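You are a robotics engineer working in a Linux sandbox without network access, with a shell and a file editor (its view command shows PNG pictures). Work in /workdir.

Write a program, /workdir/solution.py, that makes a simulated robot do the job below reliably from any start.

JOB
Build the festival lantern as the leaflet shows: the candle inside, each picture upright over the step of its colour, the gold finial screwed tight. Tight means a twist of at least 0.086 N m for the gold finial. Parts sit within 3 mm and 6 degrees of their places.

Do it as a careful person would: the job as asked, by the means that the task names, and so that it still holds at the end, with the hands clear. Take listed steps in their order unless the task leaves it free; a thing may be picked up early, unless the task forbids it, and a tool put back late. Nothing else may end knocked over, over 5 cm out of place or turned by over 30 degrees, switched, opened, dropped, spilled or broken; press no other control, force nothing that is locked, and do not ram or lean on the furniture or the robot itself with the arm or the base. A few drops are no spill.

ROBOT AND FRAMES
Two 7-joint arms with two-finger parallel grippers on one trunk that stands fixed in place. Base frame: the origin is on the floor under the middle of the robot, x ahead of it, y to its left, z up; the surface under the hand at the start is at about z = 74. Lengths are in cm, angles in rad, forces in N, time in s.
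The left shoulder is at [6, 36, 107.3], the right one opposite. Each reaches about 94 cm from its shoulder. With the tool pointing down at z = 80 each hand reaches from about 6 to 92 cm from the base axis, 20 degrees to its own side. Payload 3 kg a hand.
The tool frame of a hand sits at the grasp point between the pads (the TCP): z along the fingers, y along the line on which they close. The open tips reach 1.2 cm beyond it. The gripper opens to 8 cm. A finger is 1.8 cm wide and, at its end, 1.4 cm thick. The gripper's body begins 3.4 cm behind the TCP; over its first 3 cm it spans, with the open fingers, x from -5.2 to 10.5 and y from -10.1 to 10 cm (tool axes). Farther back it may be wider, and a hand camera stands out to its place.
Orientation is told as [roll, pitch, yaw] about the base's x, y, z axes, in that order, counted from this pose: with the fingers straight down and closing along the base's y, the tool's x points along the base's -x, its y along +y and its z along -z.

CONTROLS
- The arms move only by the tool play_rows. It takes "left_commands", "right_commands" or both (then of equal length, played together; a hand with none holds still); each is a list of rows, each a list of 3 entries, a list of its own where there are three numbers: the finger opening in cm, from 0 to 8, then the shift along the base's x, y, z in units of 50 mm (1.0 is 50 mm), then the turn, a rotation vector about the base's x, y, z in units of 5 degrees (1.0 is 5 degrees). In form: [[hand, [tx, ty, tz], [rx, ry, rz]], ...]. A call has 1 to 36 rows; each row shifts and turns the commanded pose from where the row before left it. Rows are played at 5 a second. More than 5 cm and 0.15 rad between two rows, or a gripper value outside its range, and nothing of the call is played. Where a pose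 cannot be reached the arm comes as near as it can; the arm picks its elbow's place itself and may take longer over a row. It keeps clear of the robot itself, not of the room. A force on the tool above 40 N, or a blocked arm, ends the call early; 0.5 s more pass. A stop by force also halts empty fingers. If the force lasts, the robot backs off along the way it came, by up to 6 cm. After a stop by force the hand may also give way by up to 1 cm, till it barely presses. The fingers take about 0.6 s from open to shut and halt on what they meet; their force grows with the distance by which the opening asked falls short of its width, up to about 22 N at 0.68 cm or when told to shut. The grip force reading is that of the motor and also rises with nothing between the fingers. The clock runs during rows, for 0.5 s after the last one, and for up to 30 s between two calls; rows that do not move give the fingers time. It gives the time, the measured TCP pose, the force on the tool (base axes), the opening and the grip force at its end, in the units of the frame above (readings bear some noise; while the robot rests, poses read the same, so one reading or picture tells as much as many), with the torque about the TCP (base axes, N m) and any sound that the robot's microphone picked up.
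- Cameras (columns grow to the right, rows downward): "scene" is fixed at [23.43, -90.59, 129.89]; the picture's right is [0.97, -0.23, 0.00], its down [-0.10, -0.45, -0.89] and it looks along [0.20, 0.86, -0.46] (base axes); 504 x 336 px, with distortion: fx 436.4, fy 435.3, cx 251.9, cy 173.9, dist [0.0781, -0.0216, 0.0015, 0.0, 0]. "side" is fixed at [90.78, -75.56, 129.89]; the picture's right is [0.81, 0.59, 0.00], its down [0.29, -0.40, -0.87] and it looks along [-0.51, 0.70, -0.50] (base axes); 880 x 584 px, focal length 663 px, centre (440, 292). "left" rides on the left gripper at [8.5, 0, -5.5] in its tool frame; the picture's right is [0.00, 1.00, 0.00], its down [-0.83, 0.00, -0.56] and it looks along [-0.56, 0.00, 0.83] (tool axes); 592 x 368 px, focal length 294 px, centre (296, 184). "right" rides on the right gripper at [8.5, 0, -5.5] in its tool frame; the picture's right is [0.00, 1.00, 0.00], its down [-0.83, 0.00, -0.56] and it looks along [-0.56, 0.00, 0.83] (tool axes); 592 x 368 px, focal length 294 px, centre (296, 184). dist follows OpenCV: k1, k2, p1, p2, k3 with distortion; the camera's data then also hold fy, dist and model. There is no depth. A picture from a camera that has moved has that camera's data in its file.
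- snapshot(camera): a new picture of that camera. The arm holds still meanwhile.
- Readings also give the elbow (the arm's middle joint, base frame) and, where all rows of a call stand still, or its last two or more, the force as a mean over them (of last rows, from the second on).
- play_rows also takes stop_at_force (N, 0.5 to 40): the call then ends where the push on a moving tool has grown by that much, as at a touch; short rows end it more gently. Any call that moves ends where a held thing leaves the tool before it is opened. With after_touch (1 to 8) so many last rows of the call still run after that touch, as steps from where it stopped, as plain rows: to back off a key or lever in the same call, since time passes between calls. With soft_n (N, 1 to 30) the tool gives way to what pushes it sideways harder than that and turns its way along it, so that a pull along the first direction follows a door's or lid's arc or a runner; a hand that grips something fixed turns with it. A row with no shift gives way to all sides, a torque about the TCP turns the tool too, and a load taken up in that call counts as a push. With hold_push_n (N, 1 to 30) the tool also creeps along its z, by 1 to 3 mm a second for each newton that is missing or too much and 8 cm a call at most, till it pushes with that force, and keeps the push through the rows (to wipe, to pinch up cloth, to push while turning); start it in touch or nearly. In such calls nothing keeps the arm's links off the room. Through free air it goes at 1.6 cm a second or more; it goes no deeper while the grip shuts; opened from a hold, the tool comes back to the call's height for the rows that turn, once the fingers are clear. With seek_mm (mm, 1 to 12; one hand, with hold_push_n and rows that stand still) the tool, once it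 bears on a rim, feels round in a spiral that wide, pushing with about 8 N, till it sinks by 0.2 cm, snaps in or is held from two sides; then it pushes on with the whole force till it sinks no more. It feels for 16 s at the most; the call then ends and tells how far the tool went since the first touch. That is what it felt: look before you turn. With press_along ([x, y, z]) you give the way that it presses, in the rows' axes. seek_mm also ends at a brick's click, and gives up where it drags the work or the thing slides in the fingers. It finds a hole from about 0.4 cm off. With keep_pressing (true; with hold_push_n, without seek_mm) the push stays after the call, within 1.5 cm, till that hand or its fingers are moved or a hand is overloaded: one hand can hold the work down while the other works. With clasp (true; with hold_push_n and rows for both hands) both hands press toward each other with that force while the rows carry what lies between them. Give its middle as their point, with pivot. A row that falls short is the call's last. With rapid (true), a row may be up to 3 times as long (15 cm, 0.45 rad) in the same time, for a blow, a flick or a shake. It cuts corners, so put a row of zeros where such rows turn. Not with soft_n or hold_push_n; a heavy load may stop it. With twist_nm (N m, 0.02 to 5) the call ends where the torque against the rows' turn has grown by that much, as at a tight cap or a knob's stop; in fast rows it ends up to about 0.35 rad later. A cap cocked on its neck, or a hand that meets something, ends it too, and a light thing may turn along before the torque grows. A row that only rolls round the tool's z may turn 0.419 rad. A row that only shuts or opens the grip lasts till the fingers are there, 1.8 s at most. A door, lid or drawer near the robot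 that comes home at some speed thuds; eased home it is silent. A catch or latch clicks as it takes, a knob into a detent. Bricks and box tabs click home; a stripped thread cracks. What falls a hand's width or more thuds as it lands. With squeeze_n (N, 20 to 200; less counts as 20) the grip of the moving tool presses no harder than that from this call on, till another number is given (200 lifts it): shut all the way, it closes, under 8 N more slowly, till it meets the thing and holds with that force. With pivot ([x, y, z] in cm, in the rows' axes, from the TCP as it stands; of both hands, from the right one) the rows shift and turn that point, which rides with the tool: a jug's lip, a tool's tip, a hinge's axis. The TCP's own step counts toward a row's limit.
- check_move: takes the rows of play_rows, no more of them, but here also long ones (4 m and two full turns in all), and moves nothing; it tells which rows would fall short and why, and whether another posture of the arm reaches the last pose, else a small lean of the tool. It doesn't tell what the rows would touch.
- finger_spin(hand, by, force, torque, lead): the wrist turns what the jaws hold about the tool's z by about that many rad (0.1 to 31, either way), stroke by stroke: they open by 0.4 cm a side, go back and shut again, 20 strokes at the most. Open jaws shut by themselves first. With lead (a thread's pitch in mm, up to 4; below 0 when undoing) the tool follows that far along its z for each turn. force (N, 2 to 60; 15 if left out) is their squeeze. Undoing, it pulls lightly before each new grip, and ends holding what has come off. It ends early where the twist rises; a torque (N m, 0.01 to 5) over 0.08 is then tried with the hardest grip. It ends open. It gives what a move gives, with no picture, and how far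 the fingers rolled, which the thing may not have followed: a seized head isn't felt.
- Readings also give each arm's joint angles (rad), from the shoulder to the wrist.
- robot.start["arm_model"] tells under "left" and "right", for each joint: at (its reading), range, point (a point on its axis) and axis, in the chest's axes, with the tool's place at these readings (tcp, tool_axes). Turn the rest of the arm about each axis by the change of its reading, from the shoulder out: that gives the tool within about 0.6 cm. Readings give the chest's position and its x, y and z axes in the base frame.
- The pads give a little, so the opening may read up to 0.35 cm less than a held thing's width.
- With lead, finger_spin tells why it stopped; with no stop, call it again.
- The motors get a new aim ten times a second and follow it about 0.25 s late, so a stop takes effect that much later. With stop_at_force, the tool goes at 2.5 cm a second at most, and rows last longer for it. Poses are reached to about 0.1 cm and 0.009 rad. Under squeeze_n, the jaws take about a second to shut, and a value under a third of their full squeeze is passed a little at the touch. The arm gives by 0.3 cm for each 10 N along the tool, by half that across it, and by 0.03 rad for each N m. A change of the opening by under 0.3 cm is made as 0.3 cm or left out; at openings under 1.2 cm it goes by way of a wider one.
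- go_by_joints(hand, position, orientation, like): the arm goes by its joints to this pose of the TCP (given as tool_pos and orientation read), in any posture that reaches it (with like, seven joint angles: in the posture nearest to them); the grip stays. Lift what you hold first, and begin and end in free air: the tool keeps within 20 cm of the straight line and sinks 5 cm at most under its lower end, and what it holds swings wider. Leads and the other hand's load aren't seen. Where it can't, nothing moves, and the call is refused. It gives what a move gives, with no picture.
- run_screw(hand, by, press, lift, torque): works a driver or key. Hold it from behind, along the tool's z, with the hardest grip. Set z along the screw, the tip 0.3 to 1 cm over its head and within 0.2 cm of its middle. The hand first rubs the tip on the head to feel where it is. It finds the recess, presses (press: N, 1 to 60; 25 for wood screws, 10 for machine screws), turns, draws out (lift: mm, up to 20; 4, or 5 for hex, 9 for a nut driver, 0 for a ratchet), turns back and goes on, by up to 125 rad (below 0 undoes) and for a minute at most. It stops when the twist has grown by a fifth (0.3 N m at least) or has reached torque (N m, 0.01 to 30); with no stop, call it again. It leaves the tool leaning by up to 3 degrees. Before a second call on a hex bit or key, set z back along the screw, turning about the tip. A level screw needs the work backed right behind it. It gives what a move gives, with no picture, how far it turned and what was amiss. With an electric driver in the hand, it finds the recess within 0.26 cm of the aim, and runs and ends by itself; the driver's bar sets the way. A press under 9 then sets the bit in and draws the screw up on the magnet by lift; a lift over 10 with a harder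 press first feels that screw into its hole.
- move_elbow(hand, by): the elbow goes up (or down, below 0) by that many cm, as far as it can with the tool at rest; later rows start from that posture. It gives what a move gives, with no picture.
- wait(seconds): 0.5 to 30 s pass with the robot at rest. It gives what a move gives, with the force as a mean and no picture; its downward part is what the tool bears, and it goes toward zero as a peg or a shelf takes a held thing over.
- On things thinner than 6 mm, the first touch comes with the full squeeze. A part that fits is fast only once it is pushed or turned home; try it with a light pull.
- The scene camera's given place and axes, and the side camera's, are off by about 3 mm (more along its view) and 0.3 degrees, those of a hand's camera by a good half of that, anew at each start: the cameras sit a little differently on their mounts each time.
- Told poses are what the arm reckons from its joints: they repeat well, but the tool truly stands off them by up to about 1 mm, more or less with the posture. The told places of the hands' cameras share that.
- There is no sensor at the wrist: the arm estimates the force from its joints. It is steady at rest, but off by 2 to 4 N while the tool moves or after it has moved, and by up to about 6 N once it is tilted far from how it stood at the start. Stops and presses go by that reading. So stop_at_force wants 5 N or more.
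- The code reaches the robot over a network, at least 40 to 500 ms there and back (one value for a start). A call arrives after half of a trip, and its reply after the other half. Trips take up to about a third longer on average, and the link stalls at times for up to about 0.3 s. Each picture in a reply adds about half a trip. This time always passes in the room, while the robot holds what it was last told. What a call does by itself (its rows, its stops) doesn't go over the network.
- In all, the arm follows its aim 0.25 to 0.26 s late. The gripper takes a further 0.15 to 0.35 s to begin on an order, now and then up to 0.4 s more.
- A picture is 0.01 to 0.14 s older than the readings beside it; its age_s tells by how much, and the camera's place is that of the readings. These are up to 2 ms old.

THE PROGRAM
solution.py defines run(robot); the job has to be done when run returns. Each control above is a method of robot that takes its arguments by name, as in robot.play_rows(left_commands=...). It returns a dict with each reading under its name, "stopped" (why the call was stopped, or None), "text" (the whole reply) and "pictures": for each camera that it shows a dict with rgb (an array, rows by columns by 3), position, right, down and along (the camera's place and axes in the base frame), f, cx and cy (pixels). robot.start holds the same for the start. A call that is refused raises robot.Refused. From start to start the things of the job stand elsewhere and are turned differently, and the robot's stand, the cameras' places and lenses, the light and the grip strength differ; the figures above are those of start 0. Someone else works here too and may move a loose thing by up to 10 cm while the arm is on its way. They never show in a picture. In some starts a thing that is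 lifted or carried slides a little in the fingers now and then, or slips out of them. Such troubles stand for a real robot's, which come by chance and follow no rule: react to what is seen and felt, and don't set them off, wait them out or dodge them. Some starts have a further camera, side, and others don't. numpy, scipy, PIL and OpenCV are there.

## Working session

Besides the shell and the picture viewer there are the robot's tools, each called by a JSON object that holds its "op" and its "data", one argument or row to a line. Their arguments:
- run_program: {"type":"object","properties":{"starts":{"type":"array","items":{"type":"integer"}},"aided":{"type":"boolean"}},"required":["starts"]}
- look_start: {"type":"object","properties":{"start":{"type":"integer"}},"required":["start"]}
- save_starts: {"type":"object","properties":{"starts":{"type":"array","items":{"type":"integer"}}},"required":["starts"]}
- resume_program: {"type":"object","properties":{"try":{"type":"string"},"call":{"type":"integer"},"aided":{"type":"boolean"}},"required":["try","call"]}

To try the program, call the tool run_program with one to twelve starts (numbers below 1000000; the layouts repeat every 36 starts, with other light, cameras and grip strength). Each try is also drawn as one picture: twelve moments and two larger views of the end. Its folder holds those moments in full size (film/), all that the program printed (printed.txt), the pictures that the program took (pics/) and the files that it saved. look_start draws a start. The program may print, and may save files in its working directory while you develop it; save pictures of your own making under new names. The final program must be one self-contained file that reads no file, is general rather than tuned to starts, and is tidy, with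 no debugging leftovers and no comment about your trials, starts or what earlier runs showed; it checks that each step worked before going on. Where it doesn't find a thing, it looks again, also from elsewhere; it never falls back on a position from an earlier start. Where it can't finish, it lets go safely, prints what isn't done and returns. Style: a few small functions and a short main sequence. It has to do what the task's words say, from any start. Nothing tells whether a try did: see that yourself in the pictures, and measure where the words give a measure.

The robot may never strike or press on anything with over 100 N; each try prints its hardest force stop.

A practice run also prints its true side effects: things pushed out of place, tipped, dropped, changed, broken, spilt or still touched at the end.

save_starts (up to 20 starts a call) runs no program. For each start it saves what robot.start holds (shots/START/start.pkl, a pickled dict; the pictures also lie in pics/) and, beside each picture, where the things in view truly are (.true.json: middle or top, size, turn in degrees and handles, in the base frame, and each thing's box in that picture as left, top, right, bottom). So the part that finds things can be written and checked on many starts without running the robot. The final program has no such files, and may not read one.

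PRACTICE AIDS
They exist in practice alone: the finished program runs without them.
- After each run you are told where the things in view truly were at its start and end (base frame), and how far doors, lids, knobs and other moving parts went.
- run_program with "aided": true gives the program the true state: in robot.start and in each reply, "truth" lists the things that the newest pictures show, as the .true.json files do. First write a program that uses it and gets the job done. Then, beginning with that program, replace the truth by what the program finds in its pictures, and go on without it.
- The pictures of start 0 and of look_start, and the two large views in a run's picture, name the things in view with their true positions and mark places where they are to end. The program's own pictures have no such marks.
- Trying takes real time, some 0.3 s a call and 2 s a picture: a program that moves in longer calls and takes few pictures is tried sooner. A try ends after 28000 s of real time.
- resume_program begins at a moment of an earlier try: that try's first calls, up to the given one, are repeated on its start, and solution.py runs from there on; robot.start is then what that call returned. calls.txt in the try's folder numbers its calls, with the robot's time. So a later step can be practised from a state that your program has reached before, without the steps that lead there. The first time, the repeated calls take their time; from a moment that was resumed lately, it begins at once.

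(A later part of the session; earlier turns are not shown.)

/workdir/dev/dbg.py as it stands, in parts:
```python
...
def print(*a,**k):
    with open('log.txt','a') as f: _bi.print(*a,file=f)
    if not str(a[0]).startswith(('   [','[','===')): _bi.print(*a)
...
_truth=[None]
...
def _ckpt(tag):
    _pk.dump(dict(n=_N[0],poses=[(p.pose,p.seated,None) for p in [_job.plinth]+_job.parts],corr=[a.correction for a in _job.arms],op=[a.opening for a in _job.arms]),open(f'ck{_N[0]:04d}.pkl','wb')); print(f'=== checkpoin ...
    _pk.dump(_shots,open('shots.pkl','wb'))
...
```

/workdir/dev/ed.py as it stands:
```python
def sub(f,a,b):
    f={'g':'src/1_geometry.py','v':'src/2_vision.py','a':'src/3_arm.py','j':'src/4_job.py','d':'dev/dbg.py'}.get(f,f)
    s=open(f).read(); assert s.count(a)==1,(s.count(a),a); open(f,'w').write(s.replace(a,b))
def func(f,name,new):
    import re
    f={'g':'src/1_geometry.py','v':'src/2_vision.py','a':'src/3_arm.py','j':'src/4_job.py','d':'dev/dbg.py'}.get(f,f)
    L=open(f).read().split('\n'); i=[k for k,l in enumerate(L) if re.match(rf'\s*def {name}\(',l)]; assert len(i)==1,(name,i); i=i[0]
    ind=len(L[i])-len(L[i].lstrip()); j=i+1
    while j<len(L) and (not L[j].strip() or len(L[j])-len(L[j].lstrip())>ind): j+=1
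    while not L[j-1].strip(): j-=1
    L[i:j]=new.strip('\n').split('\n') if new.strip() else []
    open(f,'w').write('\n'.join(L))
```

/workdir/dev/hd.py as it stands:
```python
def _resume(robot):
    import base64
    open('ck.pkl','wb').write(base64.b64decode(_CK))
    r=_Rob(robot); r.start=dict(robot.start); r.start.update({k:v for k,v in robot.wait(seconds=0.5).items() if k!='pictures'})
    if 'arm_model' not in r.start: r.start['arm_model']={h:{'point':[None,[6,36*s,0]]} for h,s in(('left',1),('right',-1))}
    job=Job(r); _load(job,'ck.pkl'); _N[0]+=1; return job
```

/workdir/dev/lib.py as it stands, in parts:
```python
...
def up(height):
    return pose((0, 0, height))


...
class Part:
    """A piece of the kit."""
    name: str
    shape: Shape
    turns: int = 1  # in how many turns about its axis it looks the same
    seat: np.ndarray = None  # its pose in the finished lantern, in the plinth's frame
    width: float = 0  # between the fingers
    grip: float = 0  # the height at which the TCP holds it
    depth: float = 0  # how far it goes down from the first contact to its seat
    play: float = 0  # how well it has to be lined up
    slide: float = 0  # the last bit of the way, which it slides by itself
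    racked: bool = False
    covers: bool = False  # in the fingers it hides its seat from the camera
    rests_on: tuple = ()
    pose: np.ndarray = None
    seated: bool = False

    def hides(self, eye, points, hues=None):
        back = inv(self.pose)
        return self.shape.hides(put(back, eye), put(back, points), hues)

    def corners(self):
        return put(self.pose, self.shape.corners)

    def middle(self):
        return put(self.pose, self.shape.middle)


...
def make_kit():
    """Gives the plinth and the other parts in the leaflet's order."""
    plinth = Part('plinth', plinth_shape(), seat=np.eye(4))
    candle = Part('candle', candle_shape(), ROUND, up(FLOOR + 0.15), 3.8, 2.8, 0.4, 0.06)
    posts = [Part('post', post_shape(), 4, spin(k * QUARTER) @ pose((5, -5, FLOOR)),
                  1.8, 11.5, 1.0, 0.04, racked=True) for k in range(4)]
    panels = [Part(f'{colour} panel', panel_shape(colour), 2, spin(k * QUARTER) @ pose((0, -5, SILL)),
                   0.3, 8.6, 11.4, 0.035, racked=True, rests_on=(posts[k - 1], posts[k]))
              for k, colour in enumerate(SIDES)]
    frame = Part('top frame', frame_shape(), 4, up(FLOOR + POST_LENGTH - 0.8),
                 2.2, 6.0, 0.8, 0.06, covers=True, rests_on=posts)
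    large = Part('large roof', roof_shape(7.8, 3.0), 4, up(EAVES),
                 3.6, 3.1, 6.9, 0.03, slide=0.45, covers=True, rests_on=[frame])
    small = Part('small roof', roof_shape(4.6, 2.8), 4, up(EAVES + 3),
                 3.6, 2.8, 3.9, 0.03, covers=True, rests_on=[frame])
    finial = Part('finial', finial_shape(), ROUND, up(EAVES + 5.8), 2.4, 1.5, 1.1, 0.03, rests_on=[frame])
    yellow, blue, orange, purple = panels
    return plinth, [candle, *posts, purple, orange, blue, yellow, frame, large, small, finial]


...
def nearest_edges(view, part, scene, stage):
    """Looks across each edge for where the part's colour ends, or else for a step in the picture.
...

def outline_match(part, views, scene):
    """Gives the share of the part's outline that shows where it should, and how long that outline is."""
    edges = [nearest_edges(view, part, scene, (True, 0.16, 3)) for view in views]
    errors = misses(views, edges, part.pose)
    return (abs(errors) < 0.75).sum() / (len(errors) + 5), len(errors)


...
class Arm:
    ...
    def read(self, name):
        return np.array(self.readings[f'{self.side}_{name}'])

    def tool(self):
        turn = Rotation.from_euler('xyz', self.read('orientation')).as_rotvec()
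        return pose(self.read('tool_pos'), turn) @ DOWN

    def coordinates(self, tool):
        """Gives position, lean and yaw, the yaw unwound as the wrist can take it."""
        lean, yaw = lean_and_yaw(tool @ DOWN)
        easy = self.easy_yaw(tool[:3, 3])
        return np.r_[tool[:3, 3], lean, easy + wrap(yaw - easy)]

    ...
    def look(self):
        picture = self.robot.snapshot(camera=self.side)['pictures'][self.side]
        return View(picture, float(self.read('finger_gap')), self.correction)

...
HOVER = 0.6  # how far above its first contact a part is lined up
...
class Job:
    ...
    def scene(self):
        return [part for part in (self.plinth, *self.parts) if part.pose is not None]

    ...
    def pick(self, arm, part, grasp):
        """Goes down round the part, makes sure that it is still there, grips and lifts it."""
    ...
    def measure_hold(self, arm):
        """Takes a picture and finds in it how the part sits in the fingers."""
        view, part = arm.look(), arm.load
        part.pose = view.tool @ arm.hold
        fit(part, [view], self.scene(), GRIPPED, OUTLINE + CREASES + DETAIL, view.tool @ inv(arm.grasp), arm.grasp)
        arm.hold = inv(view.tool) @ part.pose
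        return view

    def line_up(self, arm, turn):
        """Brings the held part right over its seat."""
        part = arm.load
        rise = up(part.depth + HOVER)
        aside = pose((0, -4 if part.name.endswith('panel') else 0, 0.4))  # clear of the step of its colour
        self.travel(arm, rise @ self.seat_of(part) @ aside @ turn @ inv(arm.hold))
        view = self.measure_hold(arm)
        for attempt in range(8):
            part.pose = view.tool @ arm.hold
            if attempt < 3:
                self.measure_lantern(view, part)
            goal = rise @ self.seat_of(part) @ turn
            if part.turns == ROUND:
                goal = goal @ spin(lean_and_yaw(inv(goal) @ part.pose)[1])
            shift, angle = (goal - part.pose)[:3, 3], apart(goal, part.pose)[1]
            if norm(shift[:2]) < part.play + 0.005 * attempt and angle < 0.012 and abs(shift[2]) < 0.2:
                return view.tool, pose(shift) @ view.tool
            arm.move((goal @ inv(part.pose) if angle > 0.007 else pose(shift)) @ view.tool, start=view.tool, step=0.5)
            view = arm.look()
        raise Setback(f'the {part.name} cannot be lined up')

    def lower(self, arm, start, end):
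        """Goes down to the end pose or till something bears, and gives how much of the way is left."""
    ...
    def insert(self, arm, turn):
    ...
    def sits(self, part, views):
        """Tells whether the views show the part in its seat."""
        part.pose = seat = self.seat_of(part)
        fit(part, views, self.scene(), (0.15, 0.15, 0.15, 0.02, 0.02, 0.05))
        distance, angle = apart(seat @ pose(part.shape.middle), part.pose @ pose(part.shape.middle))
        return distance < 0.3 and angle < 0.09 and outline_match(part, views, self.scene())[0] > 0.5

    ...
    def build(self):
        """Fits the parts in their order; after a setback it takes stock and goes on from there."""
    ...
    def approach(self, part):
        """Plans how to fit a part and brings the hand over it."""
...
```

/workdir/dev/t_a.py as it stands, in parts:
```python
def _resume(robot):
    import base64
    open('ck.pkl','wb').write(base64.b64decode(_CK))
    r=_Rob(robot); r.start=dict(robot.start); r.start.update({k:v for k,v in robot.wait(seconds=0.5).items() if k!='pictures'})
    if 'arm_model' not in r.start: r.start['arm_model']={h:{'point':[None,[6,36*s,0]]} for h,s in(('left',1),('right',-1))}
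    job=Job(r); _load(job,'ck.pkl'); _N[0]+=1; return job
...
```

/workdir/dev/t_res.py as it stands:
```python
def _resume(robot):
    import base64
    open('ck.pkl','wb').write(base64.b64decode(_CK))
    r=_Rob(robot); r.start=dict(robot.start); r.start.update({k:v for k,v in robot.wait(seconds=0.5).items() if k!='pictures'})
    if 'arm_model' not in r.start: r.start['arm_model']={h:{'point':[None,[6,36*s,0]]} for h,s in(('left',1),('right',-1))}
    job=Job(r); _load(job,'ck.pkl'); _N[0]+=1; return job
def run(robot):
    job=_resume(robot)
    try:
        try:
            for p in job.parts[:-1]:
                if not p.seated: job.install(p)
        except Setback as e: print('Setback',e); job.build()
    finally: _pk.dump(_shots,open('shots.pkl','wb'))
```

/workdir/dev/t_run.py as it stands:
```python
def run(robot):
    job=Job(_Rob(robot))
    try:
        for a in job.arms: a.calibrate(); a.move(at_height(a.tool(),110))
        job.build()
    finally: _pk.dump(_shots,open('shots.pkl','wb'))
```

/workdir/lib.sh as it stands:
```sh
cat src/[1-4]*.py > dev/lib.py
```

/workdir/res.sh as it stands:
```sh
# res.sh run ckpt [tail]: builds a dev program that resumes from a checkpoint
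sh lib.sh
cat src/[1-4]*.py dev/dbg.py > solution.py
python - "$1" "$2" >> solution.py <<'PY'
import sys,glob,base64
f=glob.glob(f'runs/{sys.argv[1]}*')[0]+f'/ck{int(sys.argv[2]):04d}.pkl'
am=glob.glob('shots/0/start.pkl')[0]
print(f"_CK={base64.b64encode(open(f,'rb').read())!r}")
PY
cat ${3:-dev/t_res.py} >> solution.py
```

```bash
cd /workdir && head -30 runs/025_start7/log.txt | cut -c1-90
```

```text
direct
   cmd [ 0.04 -0.07] [-0. -0.  0.] err [ 0.01  0.05 -0.  ] [-0.    0.01 -0.01] reading-tol
   cmd [0.12 0.03] [0. 0. 0.] err [-0.01 -0.04  0.02] [ 0.09  0.01 -0.  ] reading-told [ 0
   cmd [ 0.09 -0.15] [ 0. -0.  0.] err [ 0.    0.07 -0.01] [-0.  0. -0.] reading-told [ 0.
   cmd [-0.1   0.11] [ 0. -0. -0.] err [-0.   -0.01 -0.  ] [-0.   -0.01  0.  ] reading-tol
   cmd [-0.14 -0.11] [0. 0. 0.] err [ 0.03 -0.02  0.01] [ 0. -0. -0.] reading-told [ 0.07 
   cmd [-0.03  0.15] [0. 0. 0.] err [ 0.03 -0.01 -0.01] [-0.    0.01  0.01] reading-told [
   cmd [ 0.06 -0.03] [-0.  0.  0.] err [-0.03 -0.03  0.  ] [ 0.08  0.01 -0.  ] reading-tol
direct+stop
   cmd [-0.06 -0.  ] [ 0.  0. -0.] err [ 0.05  0.01 -0.01] [-0.  0. -0.] reading-told [ 0.
   cmd [ 0.02 -0.05] [ 0. -0. -0.] err [-0.02  0.05  0.  ] [-0. -0. -0.] reading-told [ 0.
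   cmd [ 0.12 -0.08] [ 0. -0.  0.] err [-0.02 -0.04  0.  ] [-0. -0.  0.] reading-told [ 0.
   cmd [ 0.09 -0.08] [ 0. -0. -0.] err [-0.08 -0.01  0.01] [ 0.01 -0.   -0.  ] reading-tol
   cmd [-0.1  -0.01] [ 0. -0. -0.] err [ 0.1   0.02 -0.  ] [-0.  0.  0.] reading-told [ 0.
   cmd [-0.03 -0.09] [-0.  0. -0.] err [-0.03 -0.04  0.01] [-0. -0.  0.] reading-told [ 0.
   cmd [ 0.05 -0.09] [ 0. -0. -0.] err [ 0.07 -0.    0.01] [ 0.09  0.02 -0.01] reading-tol
hop
   cmd [0.04 0.13] [-0.  0. -0.] err [-0.07 -0.   -0.07] [-0.01 -0.    0.01] reading-told 
   cmd [-0.02  0.04] [ 0.  0. -0.] err [0.02 0.07 0.07] [ 0. -0. -0.] reading-told [ 0.01 
   cmd [ 0.08 -0.  ] [ 0.  0. -0.] err [ 0.   -0.03 -0.02] [0. 0. 0.] reading-told [ 0.04 
   cmd [0.07 0.06] [ 0. -0.  0.] err [-0.05 -0.06 -0.05] [-0.  0. -0.] reading-told [ 0.04
   cmd [0.13 0.14] [-0.  0.  0.] err [ 0.01  0.06 -0.02] [-0.01  0.    0.  ] reading-told 
   cmd [ 0.14 -0.11] [0. 0. 0.] err [ 0.01 -0.02  0.05] [ 0. -0.  0.] reading-told [ 0.03 
   cmd [-0.01 -0.08] [ 0.  0. -0.] err [ 0.02 -0.03  0.01] [ 0.01 -0.   -0.  ] reading-tol
hop+stop
   cmd [ 0.01 -0.02] [ 0. -0.  0.] err [-0.04  0.01  0.02] [0. 0. 0.] reading-told [ 0.03 
   cmd [ 0.03 -0.14] [ 0. -0.  0.] err [-0.05 -0.02  0.02] [-0. -0.  0.] reading-told [ 0.
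   cmd [0.   0.13] [-0.  0. -0.] err [ 0.05 -0.02  0.02] [ 0.09  0.02 -0.  ] reading-told 
   cmd [-0.05 -0.02] [ 0.  0. -0.] err [-0.01 -0.01 -0.03] [ 0. -0. -0.] reading-told [ 0.
   cmd [-0.08  0.12] [-0. -0. -0.] err [-0.02 -0.02 -0.01] [ 0. -0.  0.] reading-told [ 0.
```

```bash
cd /workdir && python - <<'E'
import sys; sys.path.insert(0,'dev')
from ed import *
sub('g','''    play: float = 0  # how well it has to be lined up
''','')
sub('g','3.8, 2.8, 0.4, 0.06)','3.8, 2.8, 0.4)')
sub('g','1.8, 11.5, 1.0, 0.04,','1.8, 11.5, 1.0,')
sub('g','11.4, 0.035,','11.4,')
sub('g','0.8, 0.06, covers','0.8, covers')
sub('g','6.9, 0.03,','6.9,')
sub('g','3.9, 0.03,','3.9,')
sub('g','1.1, 0.03,','1.1,')
sub('j','''            if norm(shift[:2]) < part.play + 0.005 * attempt and''','''            if abs(shift[:2]).max() < 0.045 + 0.01 * attempt and''')
sub('v','''def outline_match(part, views, scene):
    """Gives the share of the part's outline that shows where it should, and how long that outline is."""
    edges = [nearest_edges(view, part, scene, (True, 0.16, 3)) for view in views]''','''def outline_match(part, views, scene, stage=(True, 0.16, 3)):
    """Gives the share of the part's outline that shows where it should, and how long that outline is."""
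    edges = [nearest_edges(view, part, scene, stage) for view in views]''')
sub('j','''        return distance < 0.3 and angle < 0.09 and outline_match(part, views, self.scene())[0] > 0.5''','''        share, length = outline_match(part, views, self.scene())
        if length < 20:  # blue on blue
            share = outline_match(part, views, self.scene(), (False, 0, 1))[0] - 0.1
        return distance < 0.3 and angle < 0.09 and share > 0.5''')
E
cp dev/hd.py dev/t_a.py && cat >> dev/t_a.py <<'E'
def tr(*names):
    th=_truth[0]
    if isinstance(th,dict): th=th['things']
    return [(t['name'][:9],t['centre'],t['yaw'],t['tilt']) for t in th if any(n in t['name'] for n in names)]
def run(robot):
    job=_resume(robot); part=job.parts[-1]; job.arms[0].opening=5.6
    try:
        arm,grasp,turn=job.approach(part); job.pick(arm,part,grasp); job.measure_hold(arm)
        above,goal=job.line_up(arm,turn)
        job.lower(arm,above,up(-HOVER-part.depth)@goal); v=arm.look(); print('contact',v.tool[:3,3],tr('finial','roof','frame'))
        robot.snapshot(camera='side'); _ckpt('contact')
    finally: _pk.dump(_shots,open('shots.pkl','wb'))
E
sh res.sh 023 385 dev/t_a.py
```

```text
(no output)
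```

{"op": "resume_program", "data": {
  "try": "023_start7",
  "call": 380,
  "aided": true
}}

```text
start 7: the program ran to its end; ended at 574 s after 23 calls; force stops 0; side effects: la finial is still touched; picture: runs/026_start7/film.png
truly, at the start (base frame, cm): lantern plinth middle [51.9, 3.6, 76.4], turned -89.0 degrees; battery candle middle [30.3, 15.0, 77.8], turned 27.0 degrees; lantern post middle [36.3, 35.8, 81.4], turned -89.0 degrees; lantern post middle [36.4, 29.8, 81.4], turned -89.0 degrees; lantern post middle [36.5, 23.8, 81.4], turned -89.0 degrees; lantern post middle [36.7, 17.8, 81.4], turned -89.0 degrees; yellow picture panel middle [36.2, -12.7, 80.4], turned 1.0 degrees; blue picture panel middle [36.3, -18.3, 80.4], turned 1.0 degrees; orange picture panel middle [36.4, -23.9, 80.4], turned 1.0 degrees; purple picture panel middle [36.5, -29.5, 80.4], turned 1.0 degrees; top frame middle [54.1, 21.4, 79.3], turned -89.0 degrees; large roof middle [58.7, -20.0, 76.7], turned -76.0 degrees; small roof middle [48.5, 39.9, 76.6], turned -74.0 degrees; gold finial middle [30.9, 2.1, 76.8], turned -39.0 degrees; lantern leaflet middle [80.3, 30.3, 87.3], turned -99.0 degrees; green craft board middle [45.9, 3.5, 75.3], turned -89.0 degrees
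truly, at the end (base frame, cm): lantern plinth middle [51.9, 3.6, 76.4], turned -89.0 degrees; lantern post middle [57.1, -1.2, 82.8], turned -89.0 degrees; lantern post middle [56.9, 8.8, 82.8], turned -88.0 degrees; lantern post middle [46.8, 8.5, 82.8], turned -89.0 degrees; lantern post middle [47.0, -1.4, 82.8], turned -89.0 degrees; yellow picture panel middle [47.0, 3.6, 82.8], turned 91.0 degrees; blue picture panel middle [51.9, -1.4, 82.8], turned 1.0 degrees; orange picture panel middle [56.9, 3.7, 82.8], turned 91.0 degrees; purple picture panel middle [51.8, 8.6, 82.8], turned 1.0 degrees; top frame middle [52.0, 3.6, 92.4], turned -89.0 degrees; large roof middle [51.9, 3.6, 91.1], turned -89.0 degrees; small roof middle [50.5, 18.9, 76.6], turned -83.0 degrees; gold finial middle [52.0, 3.6, 97.6], turned -47.0 degrees; green craft board middle [45.9, 3.5, 75.3], turned -89.0 degrees; lantern leaflet middle [80.3, 30.3, 87.3], turned -99.0 degrees
contact [51.97   3.636 97.668] [('top frame', [52.0, 3.6, 92.4], -89.0, 0), ('large roo', [51.9, 3.6, 91.1], -89.0, 0), ('small roo', [50.5, 18.9, 76.6], -83.0, 0), ('gold fini', [52.0, 3.6, 97.6], -47.0, 0)]
```

```bash
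cd /workdir && python - <<'E'
s=open('dev/t_a.py').read()
s=s.replace("        arm,grasp,turn=job.approach","        job.build()\n        arm,grasp,turn=job.approach")
s=s.replace("        robot.snapshot(camera='side'); _ckpt('contact')","""        robot.snapshot(camera='side'); _ckpt('contact')
        for k in range(8):
            arm.readings=r=job.robot.finger_spin(hand=arm.side,by=6.3,force=15,torque=0.1,lead=2)
            v=arm.look(); print(r['text'][:400]); print('  ->',v.tool[:3,3],arm.coordinates(v.tool)[6],tr('finial','roof','frame','plinth'))
            if r['stopped'] or 'twist' in r['text'][:400]: break""")
open('dev/t_a.py','w').write(s)
E
sh res.sh 023 327 dev/t_a.py
```

```text
(no output)
```

{"op": "resume_program", "data": {
  "try": "026_start7",
  "call": 380,
  "aided": true
}}

```text
start 7: the program ran to its end; ended at 875 s after 98 calls; force stops 0; side effects: none; picture: runs/027_start7/film.png
truly, at the start (base frame, cm): lantern plinth middle [51.9, 3.6, 76.4], turned -89.0 degrees; battery candle middle [30.3, 15.0, 77.8], turned 27.0 degrees; lantern post middle [36.3, 35.8, 81.4], turned -89.0 degrees; lantern post middle [36.4, 29.8, 81.4], turned -89.0 degrees; lantern post middle [36.5, 23.8, 81.4], turned -89.0 degrees; lantern post middle [36.7, 17.8, 81.4], turned -89.0 degrees; yellow picture panel middle [36.2, -12.7, 80.4], turned 1.0 degrees; blue picture panel middle [36.3, -18.3, 80.4], turned 1.0 degrees; orange picture panel middle [36.4, -23.9, 80.4], turned 1.0 degrees; purple picture panel middle [36.5, -29.5, 80.4], turned 1.0 degrees; top frame middle [54.1, 21.4, 79.3], turned -89.0 degrees; large roof middle [58.7, -20.0, 76.7], turned -76.0 degrees; small roof middle [48.5, 39.9, 76.6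], turned -74.0 degrees; gold finial middle [30.9, 2.1, 76.8], turned -39.0 degrees; lantern leaflet middle [80.3, 30.3, 87.3], turned -99.0 degrees; green craft board middle [45.9, 3.5, 75.3], turned -89.0 degrees
truly, at the end (base frame, cm): lantern plinth middle [51.9, 3.6, 76.4], turned -89.0 degrees; lantern post middle [57.0, -1.3, 82.8], turned -90.0 degrees; lantern post middle [56.9, 8.6, 82.8], turned -89.0 degrees; lantern post middle [46.8, 8.6, 82.8], turned -90.0 degrees; lantern post middle [47.0, -1.4, 82.8], turned -89.0 degrees; yellow picture panel middle [46.9, 3.6, 82.8], turned 90.0 degrees; blue picture panel middle [51.9, -1.4, 82.8], turned 1.0 degrees; orange picture panel middle [56.9, 3.6, 82.8], turned 90.0 degrees; top frame middle [51.8, 3.6, 92.4], turned -89.0 degrees; large roof middle [51.9, 3.6, 91.1], turned -89.0 degrees; small roof middle [51.9, 3.7, 94.0], turned -89.0 degrees; gold finial middle [51.8, 3.6, 97.0], turned -58.0 degrees; green craft board middle [45.9, 3.5, 75.3], turned -89.0 degrees; lantern leaflet middle [80.3, 30.3, 87.3], turned -99.0 degrees
ue: [-0.17, 0.03, 0.07]
left_finger_gap: 5.62
left_grip_force: 0.3
left_joint angles: [0.068, -0.445, -0.096, 2.269, -0.047, 1.311, -0.009]
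left_elbow: [-0.1, 37.19, 139.41]
right_tool_pos: [51.89, 3.66, 97.26]
right_orientat
  -> [51.861  3.711 97.347] 1.5128127215150016 [('lantern p', [51.9, 3.6, 76.4], -89.0, 0), ('top frame', [51.9, 3.6, 92.4], -90.0, 0), ('large roo', [51.8, 3.6, 91.1], -90.0, 0), ('small roo', [51.9, 3.7, 94.0], -90.0, 0), ('gold fini', [51.9, 3.6, 97.2], -45.0, 0)]
t: 832.4
left_tool_pos: [48.02, 38.02, 117.05]
left_orientation: [0.003, -0.007, -0.002]
left_wrist_force: [-0.2, 0.5, -0.6]
left_mean force: [-0.08, 0.51, -0.59]
left_wrist_torque: [-0.1, 0.07, 0.07]
left_finger_gap: 5.62
left_grip_force: 0.3
left_joint angles: [0.068, -0.445, -0.096, 2.269, -0.045, 1.311, -0.009]
left_elbow: [-0.1, 37.19, 139.41]
right_tool_pos: [51.86, 3.61, 97.09]
right_orient
  -> [51.803  3.668 97.192] 1.495402053696771 [('lantern p', [51.9, 3.6, 76.4], -89.0, 0), ('top frame', [51.8, 3.6, 92.4], -90.0, 0), ('large roo', [51.8, 3.6, 91.1], -90.0, 0), ('small roo', [51.9, 3.6, 94.0], -90.0, 0), ('gold fini', [51.8, 3.6, 97.1], -40.0, 0)]
t: 862.5
left_tool_pos: [48.02, 38.01, 117.05]
left_orientation: [0.003, -0.007, -0.002]
left_wrist_force: [0.1, 0.6, 0.0]
left_mean force: [0.09, 0.66, -0.07]
left_wrist_torque: [-0.11, 0.02, 0.1]
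left_finger_gap: 5.62
left_grip_force: 0.1
left_joint angles: [0.068, -0.445, -0.096, 2.269, -0.045, 1.311, -0.009]
left_elbow: [-0.1, 37.19, 139.41]
right_tool_pos: [51.84, 3.6, 97.1]
right_orientation
  -> [51.777  3.642 97.222] 1.4793044416588785 [('lantern p', [51.9, 3.6, 76.4], -89.0, 0), ('top frame', [51.9, 3.6, 92.4], -90.0, 0), ('large roo', [51.9, 3.6, 91.1], -90.0, 0), ('small roo', [51.9, 3.6, 94.0], -90.0, 0), ('gold fini', [51.9, 3.6, 97.0], -40.0, 0)]
t: 874.7
left_tool_pos: [48.02, 38.01, 117.05]
left_orientation: [0.003, -0.007, -0.002]
left_wrist_force: [0.3, 0.9, -0.1]
left_mean force: [0.23, 0.86, -0.14]
left_wrist_torque: [-0.12, 0.04, 0.11]
left_finger_gap: 5.62
left_grip_force: 0.1
left_joint angles: [0.068, -0.445, -0.096, 2.269, -0.045, 1.311, -0.009]
left_elbow: [-0.1, 37.19, 139.41]
right_tool_pos: [51.88, 3.61, 97.11]
right_orienta
  -> [51.827  3.65  97.223] 1.1815767107561967 [('lantern p', [51.9, 3.6, 76.4], -89.0, 0), ('top frame', [51.8, 3.6, 92.4], -89.0, 0), ('large roo', [51.9, 3.6, 91.1], -89.0, 0), ('small roo', [51.9, 3.7, 94.0], -89.0, 0), ('gold fini', [51.8, 3.6, 97.0], -58.0, 0)]
```

```bash
cd /workdir && grep -v "fit post\|^left_\|^right_\|^t:" runs/027_start7/log.txt | tail -42 | cut -c1-210; tail -22 runs/027_start7/calls.txt
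```

```text
   [376] fit small roof d=[-0.001 -0.001  0.01   0.001 -0.     0.001] out=0.86/128 det=0.74/228 | err [ 0.04 -0.05 -0.06] yaw 0.1 tilt 0.1/0
[378] pick gap 3.52 force 22.1
   [379] fit small roof (held) d=[ 0.001 -0.02  -0.041 -0.002  0.001 -0.   ] out=0.86/109 det=0.83/183 | err [ 0.01  0.   -0.09] yaw 0.0 tilt 0.5/0
   [381] fit small roof (held) d=[ 0.003  0.003 -0.004  0.001 -0.002  0.001] out=0.86/82 det=0.86/182 | err [ 0.07 -0.04 -0.03] yaw -0.3 tilt 0.7/1
   [381] fit lantern d=[-0.033  0.035 -0.001  0.003  0.001 -0.001] out=0.89/40 det=0.73/75 | err [-4.9  -5.06  2.96] yaw -0.8 tilt 0.2/0
   [383] fit lantern d=[-0.049  0.03  -0.023  0.003  0.001 -0.001] out=0.89/40 det=0.89/61 | err [ 5.1  -4.84  2.94] yaw 0.2 tilt 0.2/0
[383] line_up off [-0.045  0.041  4.434  0.004  0.003 -0.001] f [ 0.2 -1.1  0.3]
[386] lower left 0.03 f [ 0.   0.  -0.4] tq [-0.15  0.09  0.07]
   [389] fit lantern d=[-0.002 -0.049 -0.009 -0.003  0.001 -0.001] out=0.88/129 det=0.88/168 | err [ 5.09 -4.89  2.95] yaw 0.2 tilt 0.5/0
   [389] fit top frame d=[ 0.214 -0.016 -0.188 -0.     0.     0.008] out=0.80/25 det=0.84/64 | err [ 0.05 -0.11 -0.26] yaw 0.2 tilt 0.6/0
   [389] fit small roof d=[-0.176  0.032  0.107  0.008 -0.    -0.006] out=0.79/51 det=0.85/270 | err [ 0.08 -0.04 -0.1 ] yaw -0.2 tilt 0.2/0
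[389] check_seated small roof [-0.078  0.034 -0.003  0.008 -0.    -0.007]
=== checkpoint 389 small roof
[391] plan finial: right take [30.9  2.2 76.9] lean 4 yaw 104 strain 0.0 give [52.   3.5 97.2] lean 1 yaw 91 strain 0.0
   [395] search finial 1.66 at [30.863  2.243 76.773] tilt 2.1 yaw 42.7 | err [-0.04  0.14 -0.03] yaw -8.3 tilt 2.1/0
   [399] fit finial d=[-0.03  -0.117  0.2    0.001  0.001  0.004] out=0.82/124 det=0.38/249 | err [0.02 0.04 0.17] yaw -8.1 tilt 0.1/0
   [401] fit finial d=[-0.018 -0.01   0.036  0.002  0.     0.006] out=0.82/125 det=0.38/250 | err [0.02 0.02 0.21] yaw -7.8 tilt 0.1/0
[403] pick gap 2.49 force 21.9
   [404] fit finial (held) d=[0.008 0.001 0.004 0.005 0.005 0.001] out=0.69/82 det=0.33/190 | err [ 0.   -0.    0.17] yaw -8.0 tilt 0.7/0
   [406] fit finial (held) d=[ 0.071  0.134 -0.154  0.006 -0.005 -0.001] out=0.90/79 det=0.43/195 | err [-0.02  0.15 -0.02] yaw -8.0 tilt 0.7/0
   [406] fit lantern d=[-0.071 -0.082  0.204 -0.002 -0.003  0.002] out=0.74/186 det=0.74/405 | err [ 5.03 -4.78  3.16] yaw 0.3 tilt 0.7/0
   [408] fit lantern d=[ 0.078 -0.012  0.011  0.    -0.006 -0.001] out=0.80/176 det=0.76/394 | err [ 5.02 -4.8   3.17] yaw 0.2 tilt 0.7/0
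[408] line_up off [-0.054  0.022  1.593  0.007  0.003 -0.003] f [0.9 0.3 2.3]
   [409] STOP stopped in row 11 (right hand): the force on the tool changed by as much as was asked; the [([0.9, -0.1, 3.5], [52.0, 3.54, 97.58])] None
[409] lower left 0.52 f [ 0.9 -0.1  3.5] tq [-0.04 -0.16  0.12]
contact [51.975  3.577 97.698] [('top frame', [52.0, 3.6, 92.4], -89.0, 0), ('large roo', [51.9, 3.6, 91.1], -89.0, 0), ('small roo', [52.0, 3.6, 94.0], -88.0, 0), ('gold fini', [52.0, 3.6, 97.6], -51.0, 0)]
=== checkpoint 410 contact
   [411] finger_spin t: 717.2 | left_tool_pos: [48.02, 38.01, 117.05] | left_orientation: [0.003, -0.007, -0.002] | left_wrist_force: [-0.1, 1.1, -1.1] | left_mean force: [-0.07, 1.06, -1.02] | left_wrist_torqu
  -> [51.951  3.633 97.6  ] 1.5694055388455284 [('lantern p', [51.9, 3.6, 76.4], -89.0, 0), ('top frame', [52.0, 3.6, 92.4], -89.0, 0), ('large roo', [51.9, 3.6, 91.1], -89.0, 0), ('small roo', [52.0, 3.6, 94.0
   [413] finger_spin t: 745.6 | left_tool_pos: [48.02, 38.01, 117.05] | left_orientation: [0.003, -0.007, -0.002] | left_wrist_force: [0.0, -1.0, -0.8] | left_mean force: [0.05, -1.04, -0.86] | left_wrist_torqu
  -> [51.927  3.666 97.518] 1.548482993192485 [('lantern p', [51.9, 3.6, 76.4], -89.0, 0), ('top frame', [51.9, 3.6, 92.4], -90.0, 0), ('large roo', [51.9, 3.6, 91.1], -90.0, 0), ('small roo', [52.0, 3.6, 94.0]
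   [415] finger_spin t: 774.2 | left_tool_pos: [48.02, 38.01, 117.05] | left_orientation: [0.003, -0.007, -0.002] | left_wrist_force: [1.6, 0.4, -0.2] | left_mean force: [1.56, 0.45, -0.23] | left_wrist_torque:
  -> [51.84   3.655 97.414] 1.5310113759356745 [('lantern p', [51.9, 3.6, 76.4], -89.0, 0), ('top frame', [51.9, 3.6, 92.4], -90.0, 0), ('large roo', [51.9, 3.6, 91.1], -90.0, 0), ('small roo', [52.0, 3.6, 94.0
   [417] finger_spin t: 802.8 | left_tool_pos: [48.02, 38.02, 117.05] | left_orientation: [0.003, -0.007, -0.002] | left_wrist_force: [0.4, 0.6, -1.6] | left_mean force: [0.37, 0.62, -1.6] | left_wrist_torque: 
  -> [51.861  3.711 97.347] 1.5128127215150016 [('lantern p', [51.9, 3.6, 76.4], -89.0, 0), ('top frame', [51.9, 3.6, 92.4], -90.0, 0), ('large roo', [51.8, 3.6, 91.1], -90.0, 0), ('small roo', [51.9, 3.7, 94.0
   [419] finger_spin t: 832.4 | left_tool_pos: [48.02, 38.02, 117.05] | left_orientation: [0.003, -0.007, -0.002] | left_wrist_force: [-0.2, 0.5, -0.6] | left_mean force: [-0.08, 0.51, -0.59] | left_wrist_torqu
  -> [51.803  3.668 97.192] 1.495402053696771 [('lantern p', [51.9, 3.6, 76.4], -89.0, 0), ('top frame', [51.8, 3.6, 92.4], -90.0, 0), ('large roo', [51.8, 3.6, 91.1], -90.0, 0), ('small roo', [51.9, 3.6, 94.0]
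   [421] finger_spin t: 862.5 | left_tool_pos: [48.02, 38.01, 117.05] | left_orientation: [0.003, -0.007, -0.002] | left_wrist_force: [0.1, 0.6, 0.0] | left_mean force: [0.09, 0.66, -0.07] | left_wrist_torque: 
  -> [51.777  3.642 97.222] 1.4793044416588785 [('lantern p', [51.9, 3.6, 76.4], -89.0, 0), ('top frame', [51.9, 3.6, 92.4], -90.0, 0), ('large roo', [51.9, 3.6, 91.1], -90.0, 0), ('small roo', [51.9, 3.6, 94.0
   [423] STOP the twist at the wrist rose to the torque asked for [] None
   [423] finger_spin t: 874.7 | left_tool_pos: [48.02, 38.01, 117.05] | left_orientation: [0.003, -0.007, -0.002] | left_wrist_force: [0.3, 0.9, -0.1] | left_mean force: [0.23, 0.86, -0.14] | left_wrist_torque:
  -> [51.827  3.65  97.223] 1.1815767107561967 [('lantern p', [51.9, 3.6, 76.4], -89.0, 0), ('top frame', [51.8, 3.6, 92.4], -89.0, 0), ('large roo', [51.9, 3.6, 91.1], -89.0, 0), ('small roo', [51.9, 3.7, 94.0
457 679.5 s snapshot
458 683.7 s play_rows
459 683.8 s snapshot
460 685.6 s play_rows
461 685.6 s snapshot
462 689.0 s play_rows
463 689.1 s snapshot
464 689.3 s snapshot
465 717.2 s finger_spin
466 717.3 s snapshot
467 745.6 s finger_spin
468 745.7 s snapshot
469 774.2 s finger_spin
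470 774.3 s snapshot
471 802.8 s finger_spin
472 802.9 s snapshot
473 832.4 s finger_spin
474 832.5 s snapshot
475 862.5 s finger_spin
476 862.6 s snapshot
477 874.7 s finger_spin
478 874.8 s snapshot
```

View /workdir/runs/027_start7/film.png

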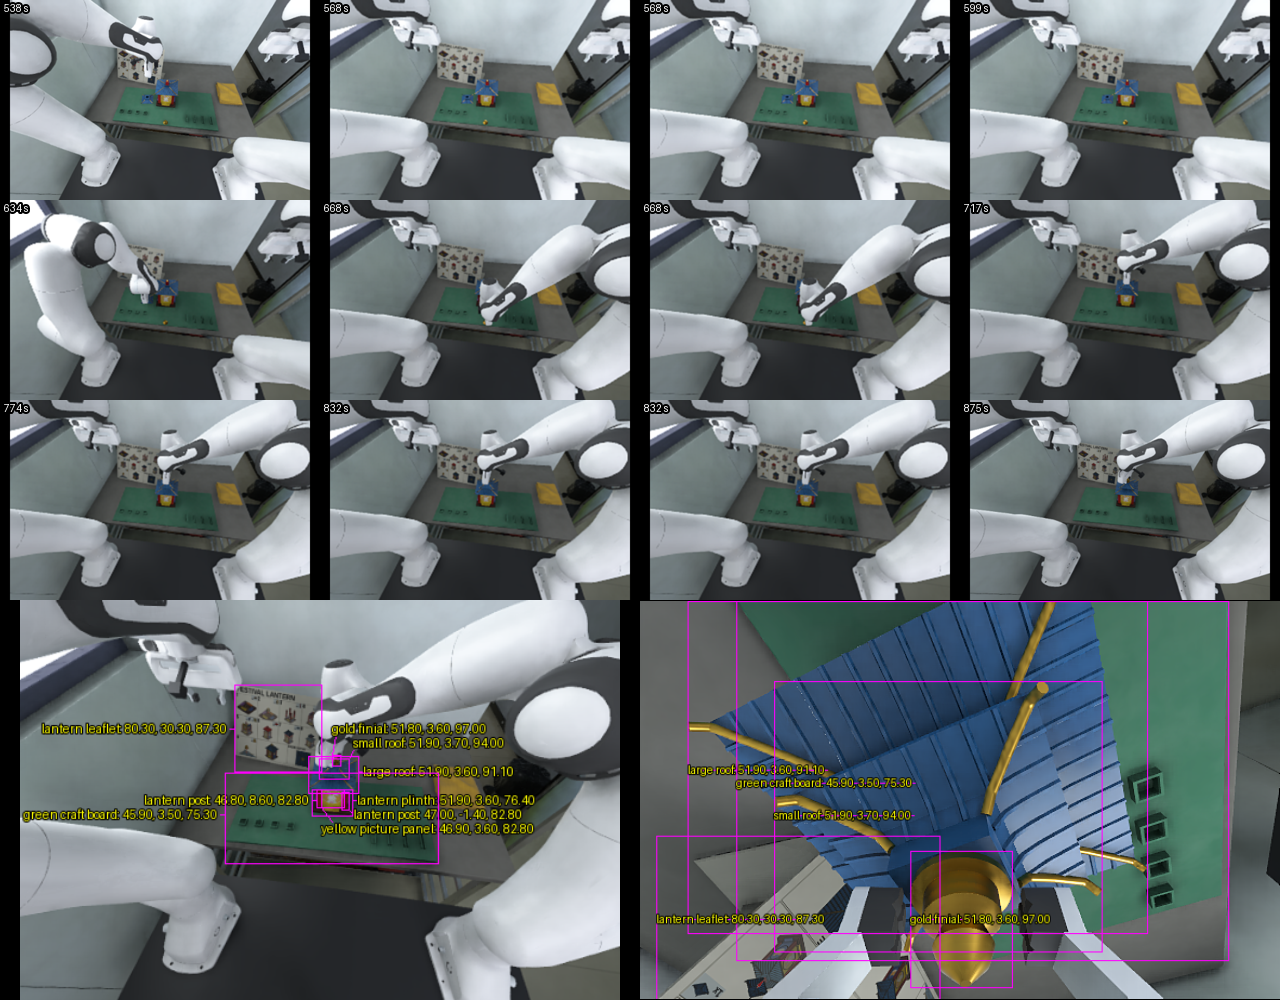

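```bash
cd /workdir && cp dev/hd.py dev/t_a.py && cat >> dev/t_a.py <<'E'
def tr(*names):
    th=_truth[0]
    if isinstance(th,dict): th=th['things']
    return [(t['name'][:9],t['centre'],t['yaw'],t['tilt']) for t in th if any(n in t['name'] for n in names)]
def rest(r): return {k:v for k,v in r.items() if not k.startswith(('left','right','chest')) and k not in('text','pictures','truth')}
def run(robot):
    job=_resume(robot); arm=job.arms[1]; v=arm.look(); print(tr('finial','roof','frame','plinth'))
    for tq in (0.1,0.1,0.12,0.15,0.2,0.25,0.3,0.4):
        arm.readings=r=robot.finger_spin(hand=arm.side,by=3,force=15,torque=tq,lead=1)
        v=arm.look(); print(tq,rest(r),r['right_wrist_torque']); print('  ->',v.tool[:3,3],round(arm.coordinates(v.tool)[6],2),tr('finial','frame','plinth'))
E
sh res.sh 027 410 dev/t_a.py
```

```text
(no output)
```

{"op": "resume_program", "data": {
  "try": "027_start7",
  "call": 476,
  "aided": true
}}

```text
start 7: the program ran to its end; ended at 740 s after 18 calls; force stops 2, the hardest at 47 N; side effects: none; picture: runs/028_start7/film.png
truly, at the start (base frame, cm): lantern plinth middle [51.9, 3.6, 76.4], turned -89.0 degrees; battery candle middle [30.3, 15.0, 77.8], turned 27.0 degrees; lantern post middle [36.3, 35.8, 81.4], turned -89.0 degrees; lantern post middle [36.4, 29.8, 81.4], turned -89.0 degrees; lantern post middle [36.5, 23.8, 81.4], turned -89.0 degrees; lantern post middle [36.7, 17.8, 81.4], turned -89.0 degrees; yellow picture panel middle [36.2, -12.7, 80.4], turned 1.0 degrees; blue picture panel middle [36.3, -18.3, 80.4], turned 1.0 degrees; orange picture panel middle [36.4, -23.9, 80.4], turned 1.0 degrees; purple picture panel middle [36.5, -29.5, 80.4], turned 1.0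 degrees; top frame middle [54.1, 21.4, 79.3], turned -89.0 degrees; large roof middle [58.7, -20.0, 76.7], turned -76.0 degrees; small roof middle [48.5, 39.9, 76.6], turned -74.0 degrees; gold finial middle [30.9, 2.1, 76.8], turned -39.0 degrees; lantern leaflet middle [80.3, 30.3, 87.3], turned -99.0 degrees; green craft board middle [45.9, 3.5, 75.3], turned -89.0 degrees
truly, at the end (base frame, cm): lantern plinth middle [51.9, 3.6, 76.4], turned -89.0 degrees; lantern post middle [59.0, -1.3, 82.6], turned -89.0 degrees; lantern post middle [58.9, 8.7, 82.6], turned -89.0 degrees; lantern post middle [47.6, 8.5, 83.5], turned -89.0 degrees; lantern post middle [47.7, -1.5, 83.5], turned -92.0 degrees; yellow picture panel middle [47.4, 3.4, 82.7], turned 91.0 degrees; blue picture panel middle [53.3, -1.4, 83.5], turned 1.0 degrees; orange picture panel middle [58.9, 3.6, 82.5], turned 91.0 degrees; purple picture panel middle [53.1, 8.6, 83.5], turned 1.0 degrees; top frame middle [56.4, 3.6, 92.6], turned -89.0 degrees; large roof middle [56.3, 3.7, 91.3], turned -89.0 degrees; small roof middle [50.5, 19.0, 76.6], turned -82.0 degrees; gold finial middle [52.5, 4.2, 93.1], turned 167.0 degrees; green craft board middle [45.9, 3.5, 75.3], turned -89.0 degrees; lantern leaflet middle [80.3, 30.3, 87.3], turned -99.0 degrees
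, 'head pan, tilt': [0.131, 0.925], 'stops so far': '2, the hardest at 47 N', 'fingers rolled': 0.0, 'strokes': 0} [-0.12, 0.04, 0.15]
  -> [52.027  3.516 96.36 ] 2.11 [('lantern p', [51.9, 3.6, 76.4], -89.0, 0), ('top frame', [56.4, 3.6, 92.6], -89.0, 7), ('gold fini', [52.5, 4.2, 93.1], 167.0, 5)]
0.12 {'stopped': 'the jaws are shut, and hold nothing', 't': 728.9, 'head pan, tilt': [0.131, 0.925], 'stops so far': '2, the hardest at 47 N', 'fingers rolled': 0.0, 'strokes': 0} [-0.13, 0.03, 0.15]
  -> [52.026  3.515 96.35 ] 2.11 [('lantern p', [51.9, 3.6, 76.4], -89.0, 0), ('top frame', [56.4, 3.6, 92.6], -89.0, 7), ('gold fini', [52.5, 4.2, 93.1], 167.0, 5)]
0.15 {'stopped': 'the jaws are shut, and hold nothing', 't': 731.1, 'head pan, tilt': [0.131, 0.925], 'stops so far': '2, the hardest at 47 N', 'fingers rolled': 0.0, 'strokes': 0} [-0.13, 0.02, 0.15]
  -> [52.026  3.515 96.35 ] 2.11 [('lantern p', [51.9, 3.6, 76.4], -89.0, 0), ('top frame', [56.4, 3.6, 92.6], -89.0, 7), ('gold fini', [52.5, 4.2, 93.1], 167.0, 5)]
0.2 {'stopped': 'the jaws are shut, and hold nothing', 't': 733.4, 'head pan, tilt': [0.131, 0.925], 'stops so far': '2, the hardest at 47 N', 'fingers rolled': 0.0, 'strokes': 0} [-0.11, 0.04, 0.15]
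  -> [52.026  3.515 96.35 ] 2.11 [('lantern p', [51.9, 3.6, 76.4], -89.0, 0), ('top frame', [56.4, 3.6, 92.6], -89.0, 7), ('gold fini', [52.5, 4.2, 93.1], 167.0, 5)]
0.25 {'stopped': 'the jaws are shut, and hold nothing', 't': 735.7, 'head pan, tilt': [0.131, 0.925], 'stops so far': '2, the hardest at 47 N', 'fingers rolled': 0.0, 'strokes': 0} [-0.13, 0.04, 0.15]
  -> [52.026  3.515 96.35 ] 2.11 [('lantern p', [51.9, 3.6, 76.4], -89.0, 0), ('top frame', [56.4, 3.6, 92.6], -89.0, 7), ('gold fini', [52.5, 4.2, 93.1], 167.0, 5)]
0.3 {'stopped': 'the jaws are shut, and hold nothing', 't': 738.0, 'head pan, tilt': [0.131, 0.925], 'stops so far': '2, the hardest at 47 N', 'fingers rolled': 0.0, 'strokes': 0} [-0.12, 0.03, 0.16]
  -> [52.027  3.516 96.35 ] 2.11 [('lantern p', [51.9, 3.6, 76.4], -89.0, 0), ('top frame', [56.4, 3.6, 92.6], -89.0, 7), ('gold fini', [52.5, 4.2, 93.1], 167.0, 5)]
0.4 {'stopped': 'the jaws are shut, and hold nothing', 't': 740.3, 'head pan, tilt': [0.131, 0.925], 'stops so far': '2, the hardest at 47 N', 'fingers rolled': 0.0, 'strokes': 0} [-0.12, 0.02, 0.15]
  -> [52.027  3.516 96.35 ] 2.11 [('lantern p', [51.9, 3.6, 76.4], -89.0, 0), ('top frame', [56.4, 3.6, 92.6], -89.0, 7), ('gold fini', [52.5, 4.2, 93.1], 167.0, 5)]
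```

```bash
cd /workdir && python - <<'E'
s=open('dev/t_a.py').read()
s=s[:s.index('def run(')]+'''def run(robot):
    job=_resume(robot); part=job.parts[-1]; job.arms[0].opening=5.6
    try:
        job.build()
        arm,grasp,turn=job.approach(part); job.pick(arm,part,grasp); job.measure_hold(arm)
        above,goal=job.line_up(arm,turn)
        job.lower(arm,above,up(-HOVER-part.depth)@goal); v=arm.look(); print('contact',v.tool[:3,3],tr('finial'))
        def spin_(by,tq,lead=1):
            arm.readings=r=robot.finger_spin(hand=arm.side,by=by,force=15,torque=tq,lead=lead)
            v=arm.look(); print(tq,rest(r),r[arm.side+'_wrist_torque'],r[arm.side+'_wrist_force']); print('  ->',v.tool[:3,3],round(arm.coordinates(v.tool)[6],2),tr('finial','frame','plinth'))
            return r
        for k in range(5):
            if spin_(25,0.1)['stopped']: break
        for tq in (0.1,0.12,0.15,0.2,0.25,0.3,0.4): spin_(2,tq)
    finally: _pk.dump(_shots,open('shots.pkl','wb'))
'''
open('dev/t_a.py','w').write(s)
E
sh res.sh 023 327 dev/t_a.py
```

```text
(no output)
```

{"op": "resume_program", "data": {
  "try": "026_start7",
  "call": 380,
  "aided": true
}}

```text
start 7: the program ran to its end; ended at 885 s after 72 calls; force stops 0; side effects: none; picture: runs/029_start7/film.png
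truly, at the start (base frame, cm): lantern plinth middle [51.9, 3.6, 76.4], turned -89.0 degrees; battery candle middle [30.3, 15.0, 77.8], turned 27.0 degrees; lantern post middle [36.3, 35.8, 81.4], turned -89.0 degrees; lantern post middle [36.4, 29.8, 81.4], turned -89.0 degrees; lantern post middle [36.5, 23.8, 81.4], turned -89.0 degrees; lantern post middle [36.7, 17.8, 81.4], turned -89.0 degrees; yellow picture panel middle [36.2, -12.7, 80.4], turned 1.0 degrees; blue picture panel middle [36.3, -18.3, 80.4], turned 1.0 degrees; orange picture panel middle [36.4, -23.9, 80.4], turned 1.0 degrees; purple picture panel middle [36.5, -29.5, 80.4], turned 1.0 degrees; top frame middle [54.1, 21.4, 79.3], turned -89.0 degrees; large roof middle [58.7, -20.0, 76.7], turned -76.0 degrees; small roof middle [48.5, 39.9, 76.6], turned -74.0 degrees; gold finial middle [30.9, 2.1, 76.8], turned -39.0 degrees; lantern leaflet middle [80.3, 30.3, 87.3], turned -99.0 degrees; green craft board middle [45.9, 3.5, 75.3], turned -89.0 degrees
truly, at the end (base frame, cm): lantern plinth middle [51.9, 3.6, 76.4], turned -89.0 degrees; lantern post middle [56.9, -1.3, 82.8], turned -89.0 degrees; lantern post middle [56.9, 8.6, 82.8], turned -89.0 degrees; lantern post middle [46.9, 8.6, 82.8], turned -89.0 degrees; lantern post middle [47.0, -1.4, 82.8], turned -91.0 degrees; yellow picture panel middle [46.9, 3.6, 82.8], turned 90.0 degrees; blue picture panel middle [51.9, -1.4, 82.8], turned 0.0 degrees; orange picture panel middle [56.9, 3.6, 82.8], turned 90.0 degrees; top frame middle [51.9, 3.6, 92.4], turned -90.0 degrees; large roof middle [51.9, 3.6, 91.1], turned -90.0 degrees; small roof middle [51.9, 3.6, 94.0], turned -90.0 degrees; gold finial middle [51.9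, 3.6, 97.0], turned -83.0 degrees; green craft board middle [45.9, 3.5, 75.3], turned -89.0 degrees; lantern leaflet middle [80.3, 30.3, 87.3], turned -99.0 degrees
.0, 3.6, 97.0], -82.0, 0)]
0.1 {'stopped': 'the twist at the wrist rose to the torque asked for', 't': 803.5, 'head pan, tilt': [0.131, 0.925], 'fingers rolled': 0.035, 'strokes': 2} [-0.07, 0.08, 0.02] [0.6, -0.6, -0.1]
  -> [51.91   3.706 97.282] 2.35 [('lantern p', [51.9, 3.6, 76.4], -89.0, 0), ('top frame', [51.9, 3.6, 92.4], -89.0, 0), ('gold fini', [51.9, 3.6, 97.0], -82.0, 0)]
0.12 {'stopped': 'the twist at the wrist rose to the torque asked for', 't': 815.4, 'head pan, tilt': [0.131, 0.925], 'fingers rolled': 0.035, 'strokes': 2} [-0.11, -0.05, 0.09] [0.5, -0.5, -0.4]
  -> [51.866  3.657 97.308] 2.21 [('lantern p', [51.9, 3.6, 76.4], -89.0, 0), ('top frame', [51.9, 3.6, 92.4], -89.0, 0), ('gold fini', [51.9, 3.6, 97.0], -82.0, 0)]
0.15 {'stopped': 'the twist at the wrist rose to the torque asked for', 't': 827.5, 'head pan, tilt': [0.131, 0.925], 'fingers rolled': 0.209, 'strokes': 2} [-0.06, -0.09, 0.07] [0.6, -0.9, 0.9]
  -> [51.866  3.694 97.317] 1.91 [('lantern p', [51.9, 3.6, 76.4], -89.0, 0), ('top frame', [51.9, 3.6, 92.4], -90.0, 0), ('gold fini', [51.9, 3.6, 97.0], -83.0, 0)]
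0.2 {'stopped': 'the twist at the wrist rose to the torque asked for', 't': 839.5, 'head pan, tilt': [0.131, 0.925], 'fingers rolled': 0.035, 'strokes': 2} [0.05, 0.05, 0.09] [1.9, -1.1, 0.9]
  -> [51.868  3.699 97.325] 1.75 [('lantern p', [51.9, 3.6, 76.4], -89.0, 0), ('top frame', [51.9, 3.6, 92.4], -90.0, 0), ('gold fini', [51.9, 3.6, 97.0], -83.0, 0)]
0.25 {'stopped': 'the twist at the wrist rose to the torque asked for', 't': 852.3, 'head pan, tilt': [0.131, 0.925], 'fingers rolled': 0.209, 'strokes': 2} [-0.02, -0.04, 0.04] [0.7, -1.0, 2.2]
  -> [51.882  3.73  97.332] 1.27 [('lantern p', [51.9, 3.6, 76.4], -89.0, 0), ('top frame', [51.9, 3.6, 92.4], -90.0, 0), ('gold fini', [51.9, 3.6, 97.0], -83.0, 0)]
0.3 {'stopped': 'the twist at the wrist rose to the torque asked for', 't': 867.7, 'head pan, tilt': [0.131, 0.925], 'fingers rolled': 1.047, 'strokes': 2} [-0.08, 0.17, 0.05] [2.3, -0.5, 0.3]
  -> [51.91   3.723 97.356] 0.65 [('lantern p', [51.9, 3.6, 76.4], -89.0, 0), ('top frame', [51.9, 3.6, 92.4], -90.0, 0), ('gold fini', [51.9, 3.6, 97.0], -83.0, 0)]
0.4 {'stopped': None, 't': 884.4, 'head pan, tilt': [0.131, 0.925], 'fingers rolled': 2.007, 'strokes': 3} [-0.07, -0.03, 0.13] [0.5, -0.4, 1.8]
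  -> [51.994  3.661 97.403] -0.28 [('lantern p', [51.9, 3.6, 76.4], -89.0, 0), ('top frame', [51.9, 3.6, 92.4], -90.0, 0), ('gold fini', [51.9, 3.6, 97.0], -83.0, 0)]
```

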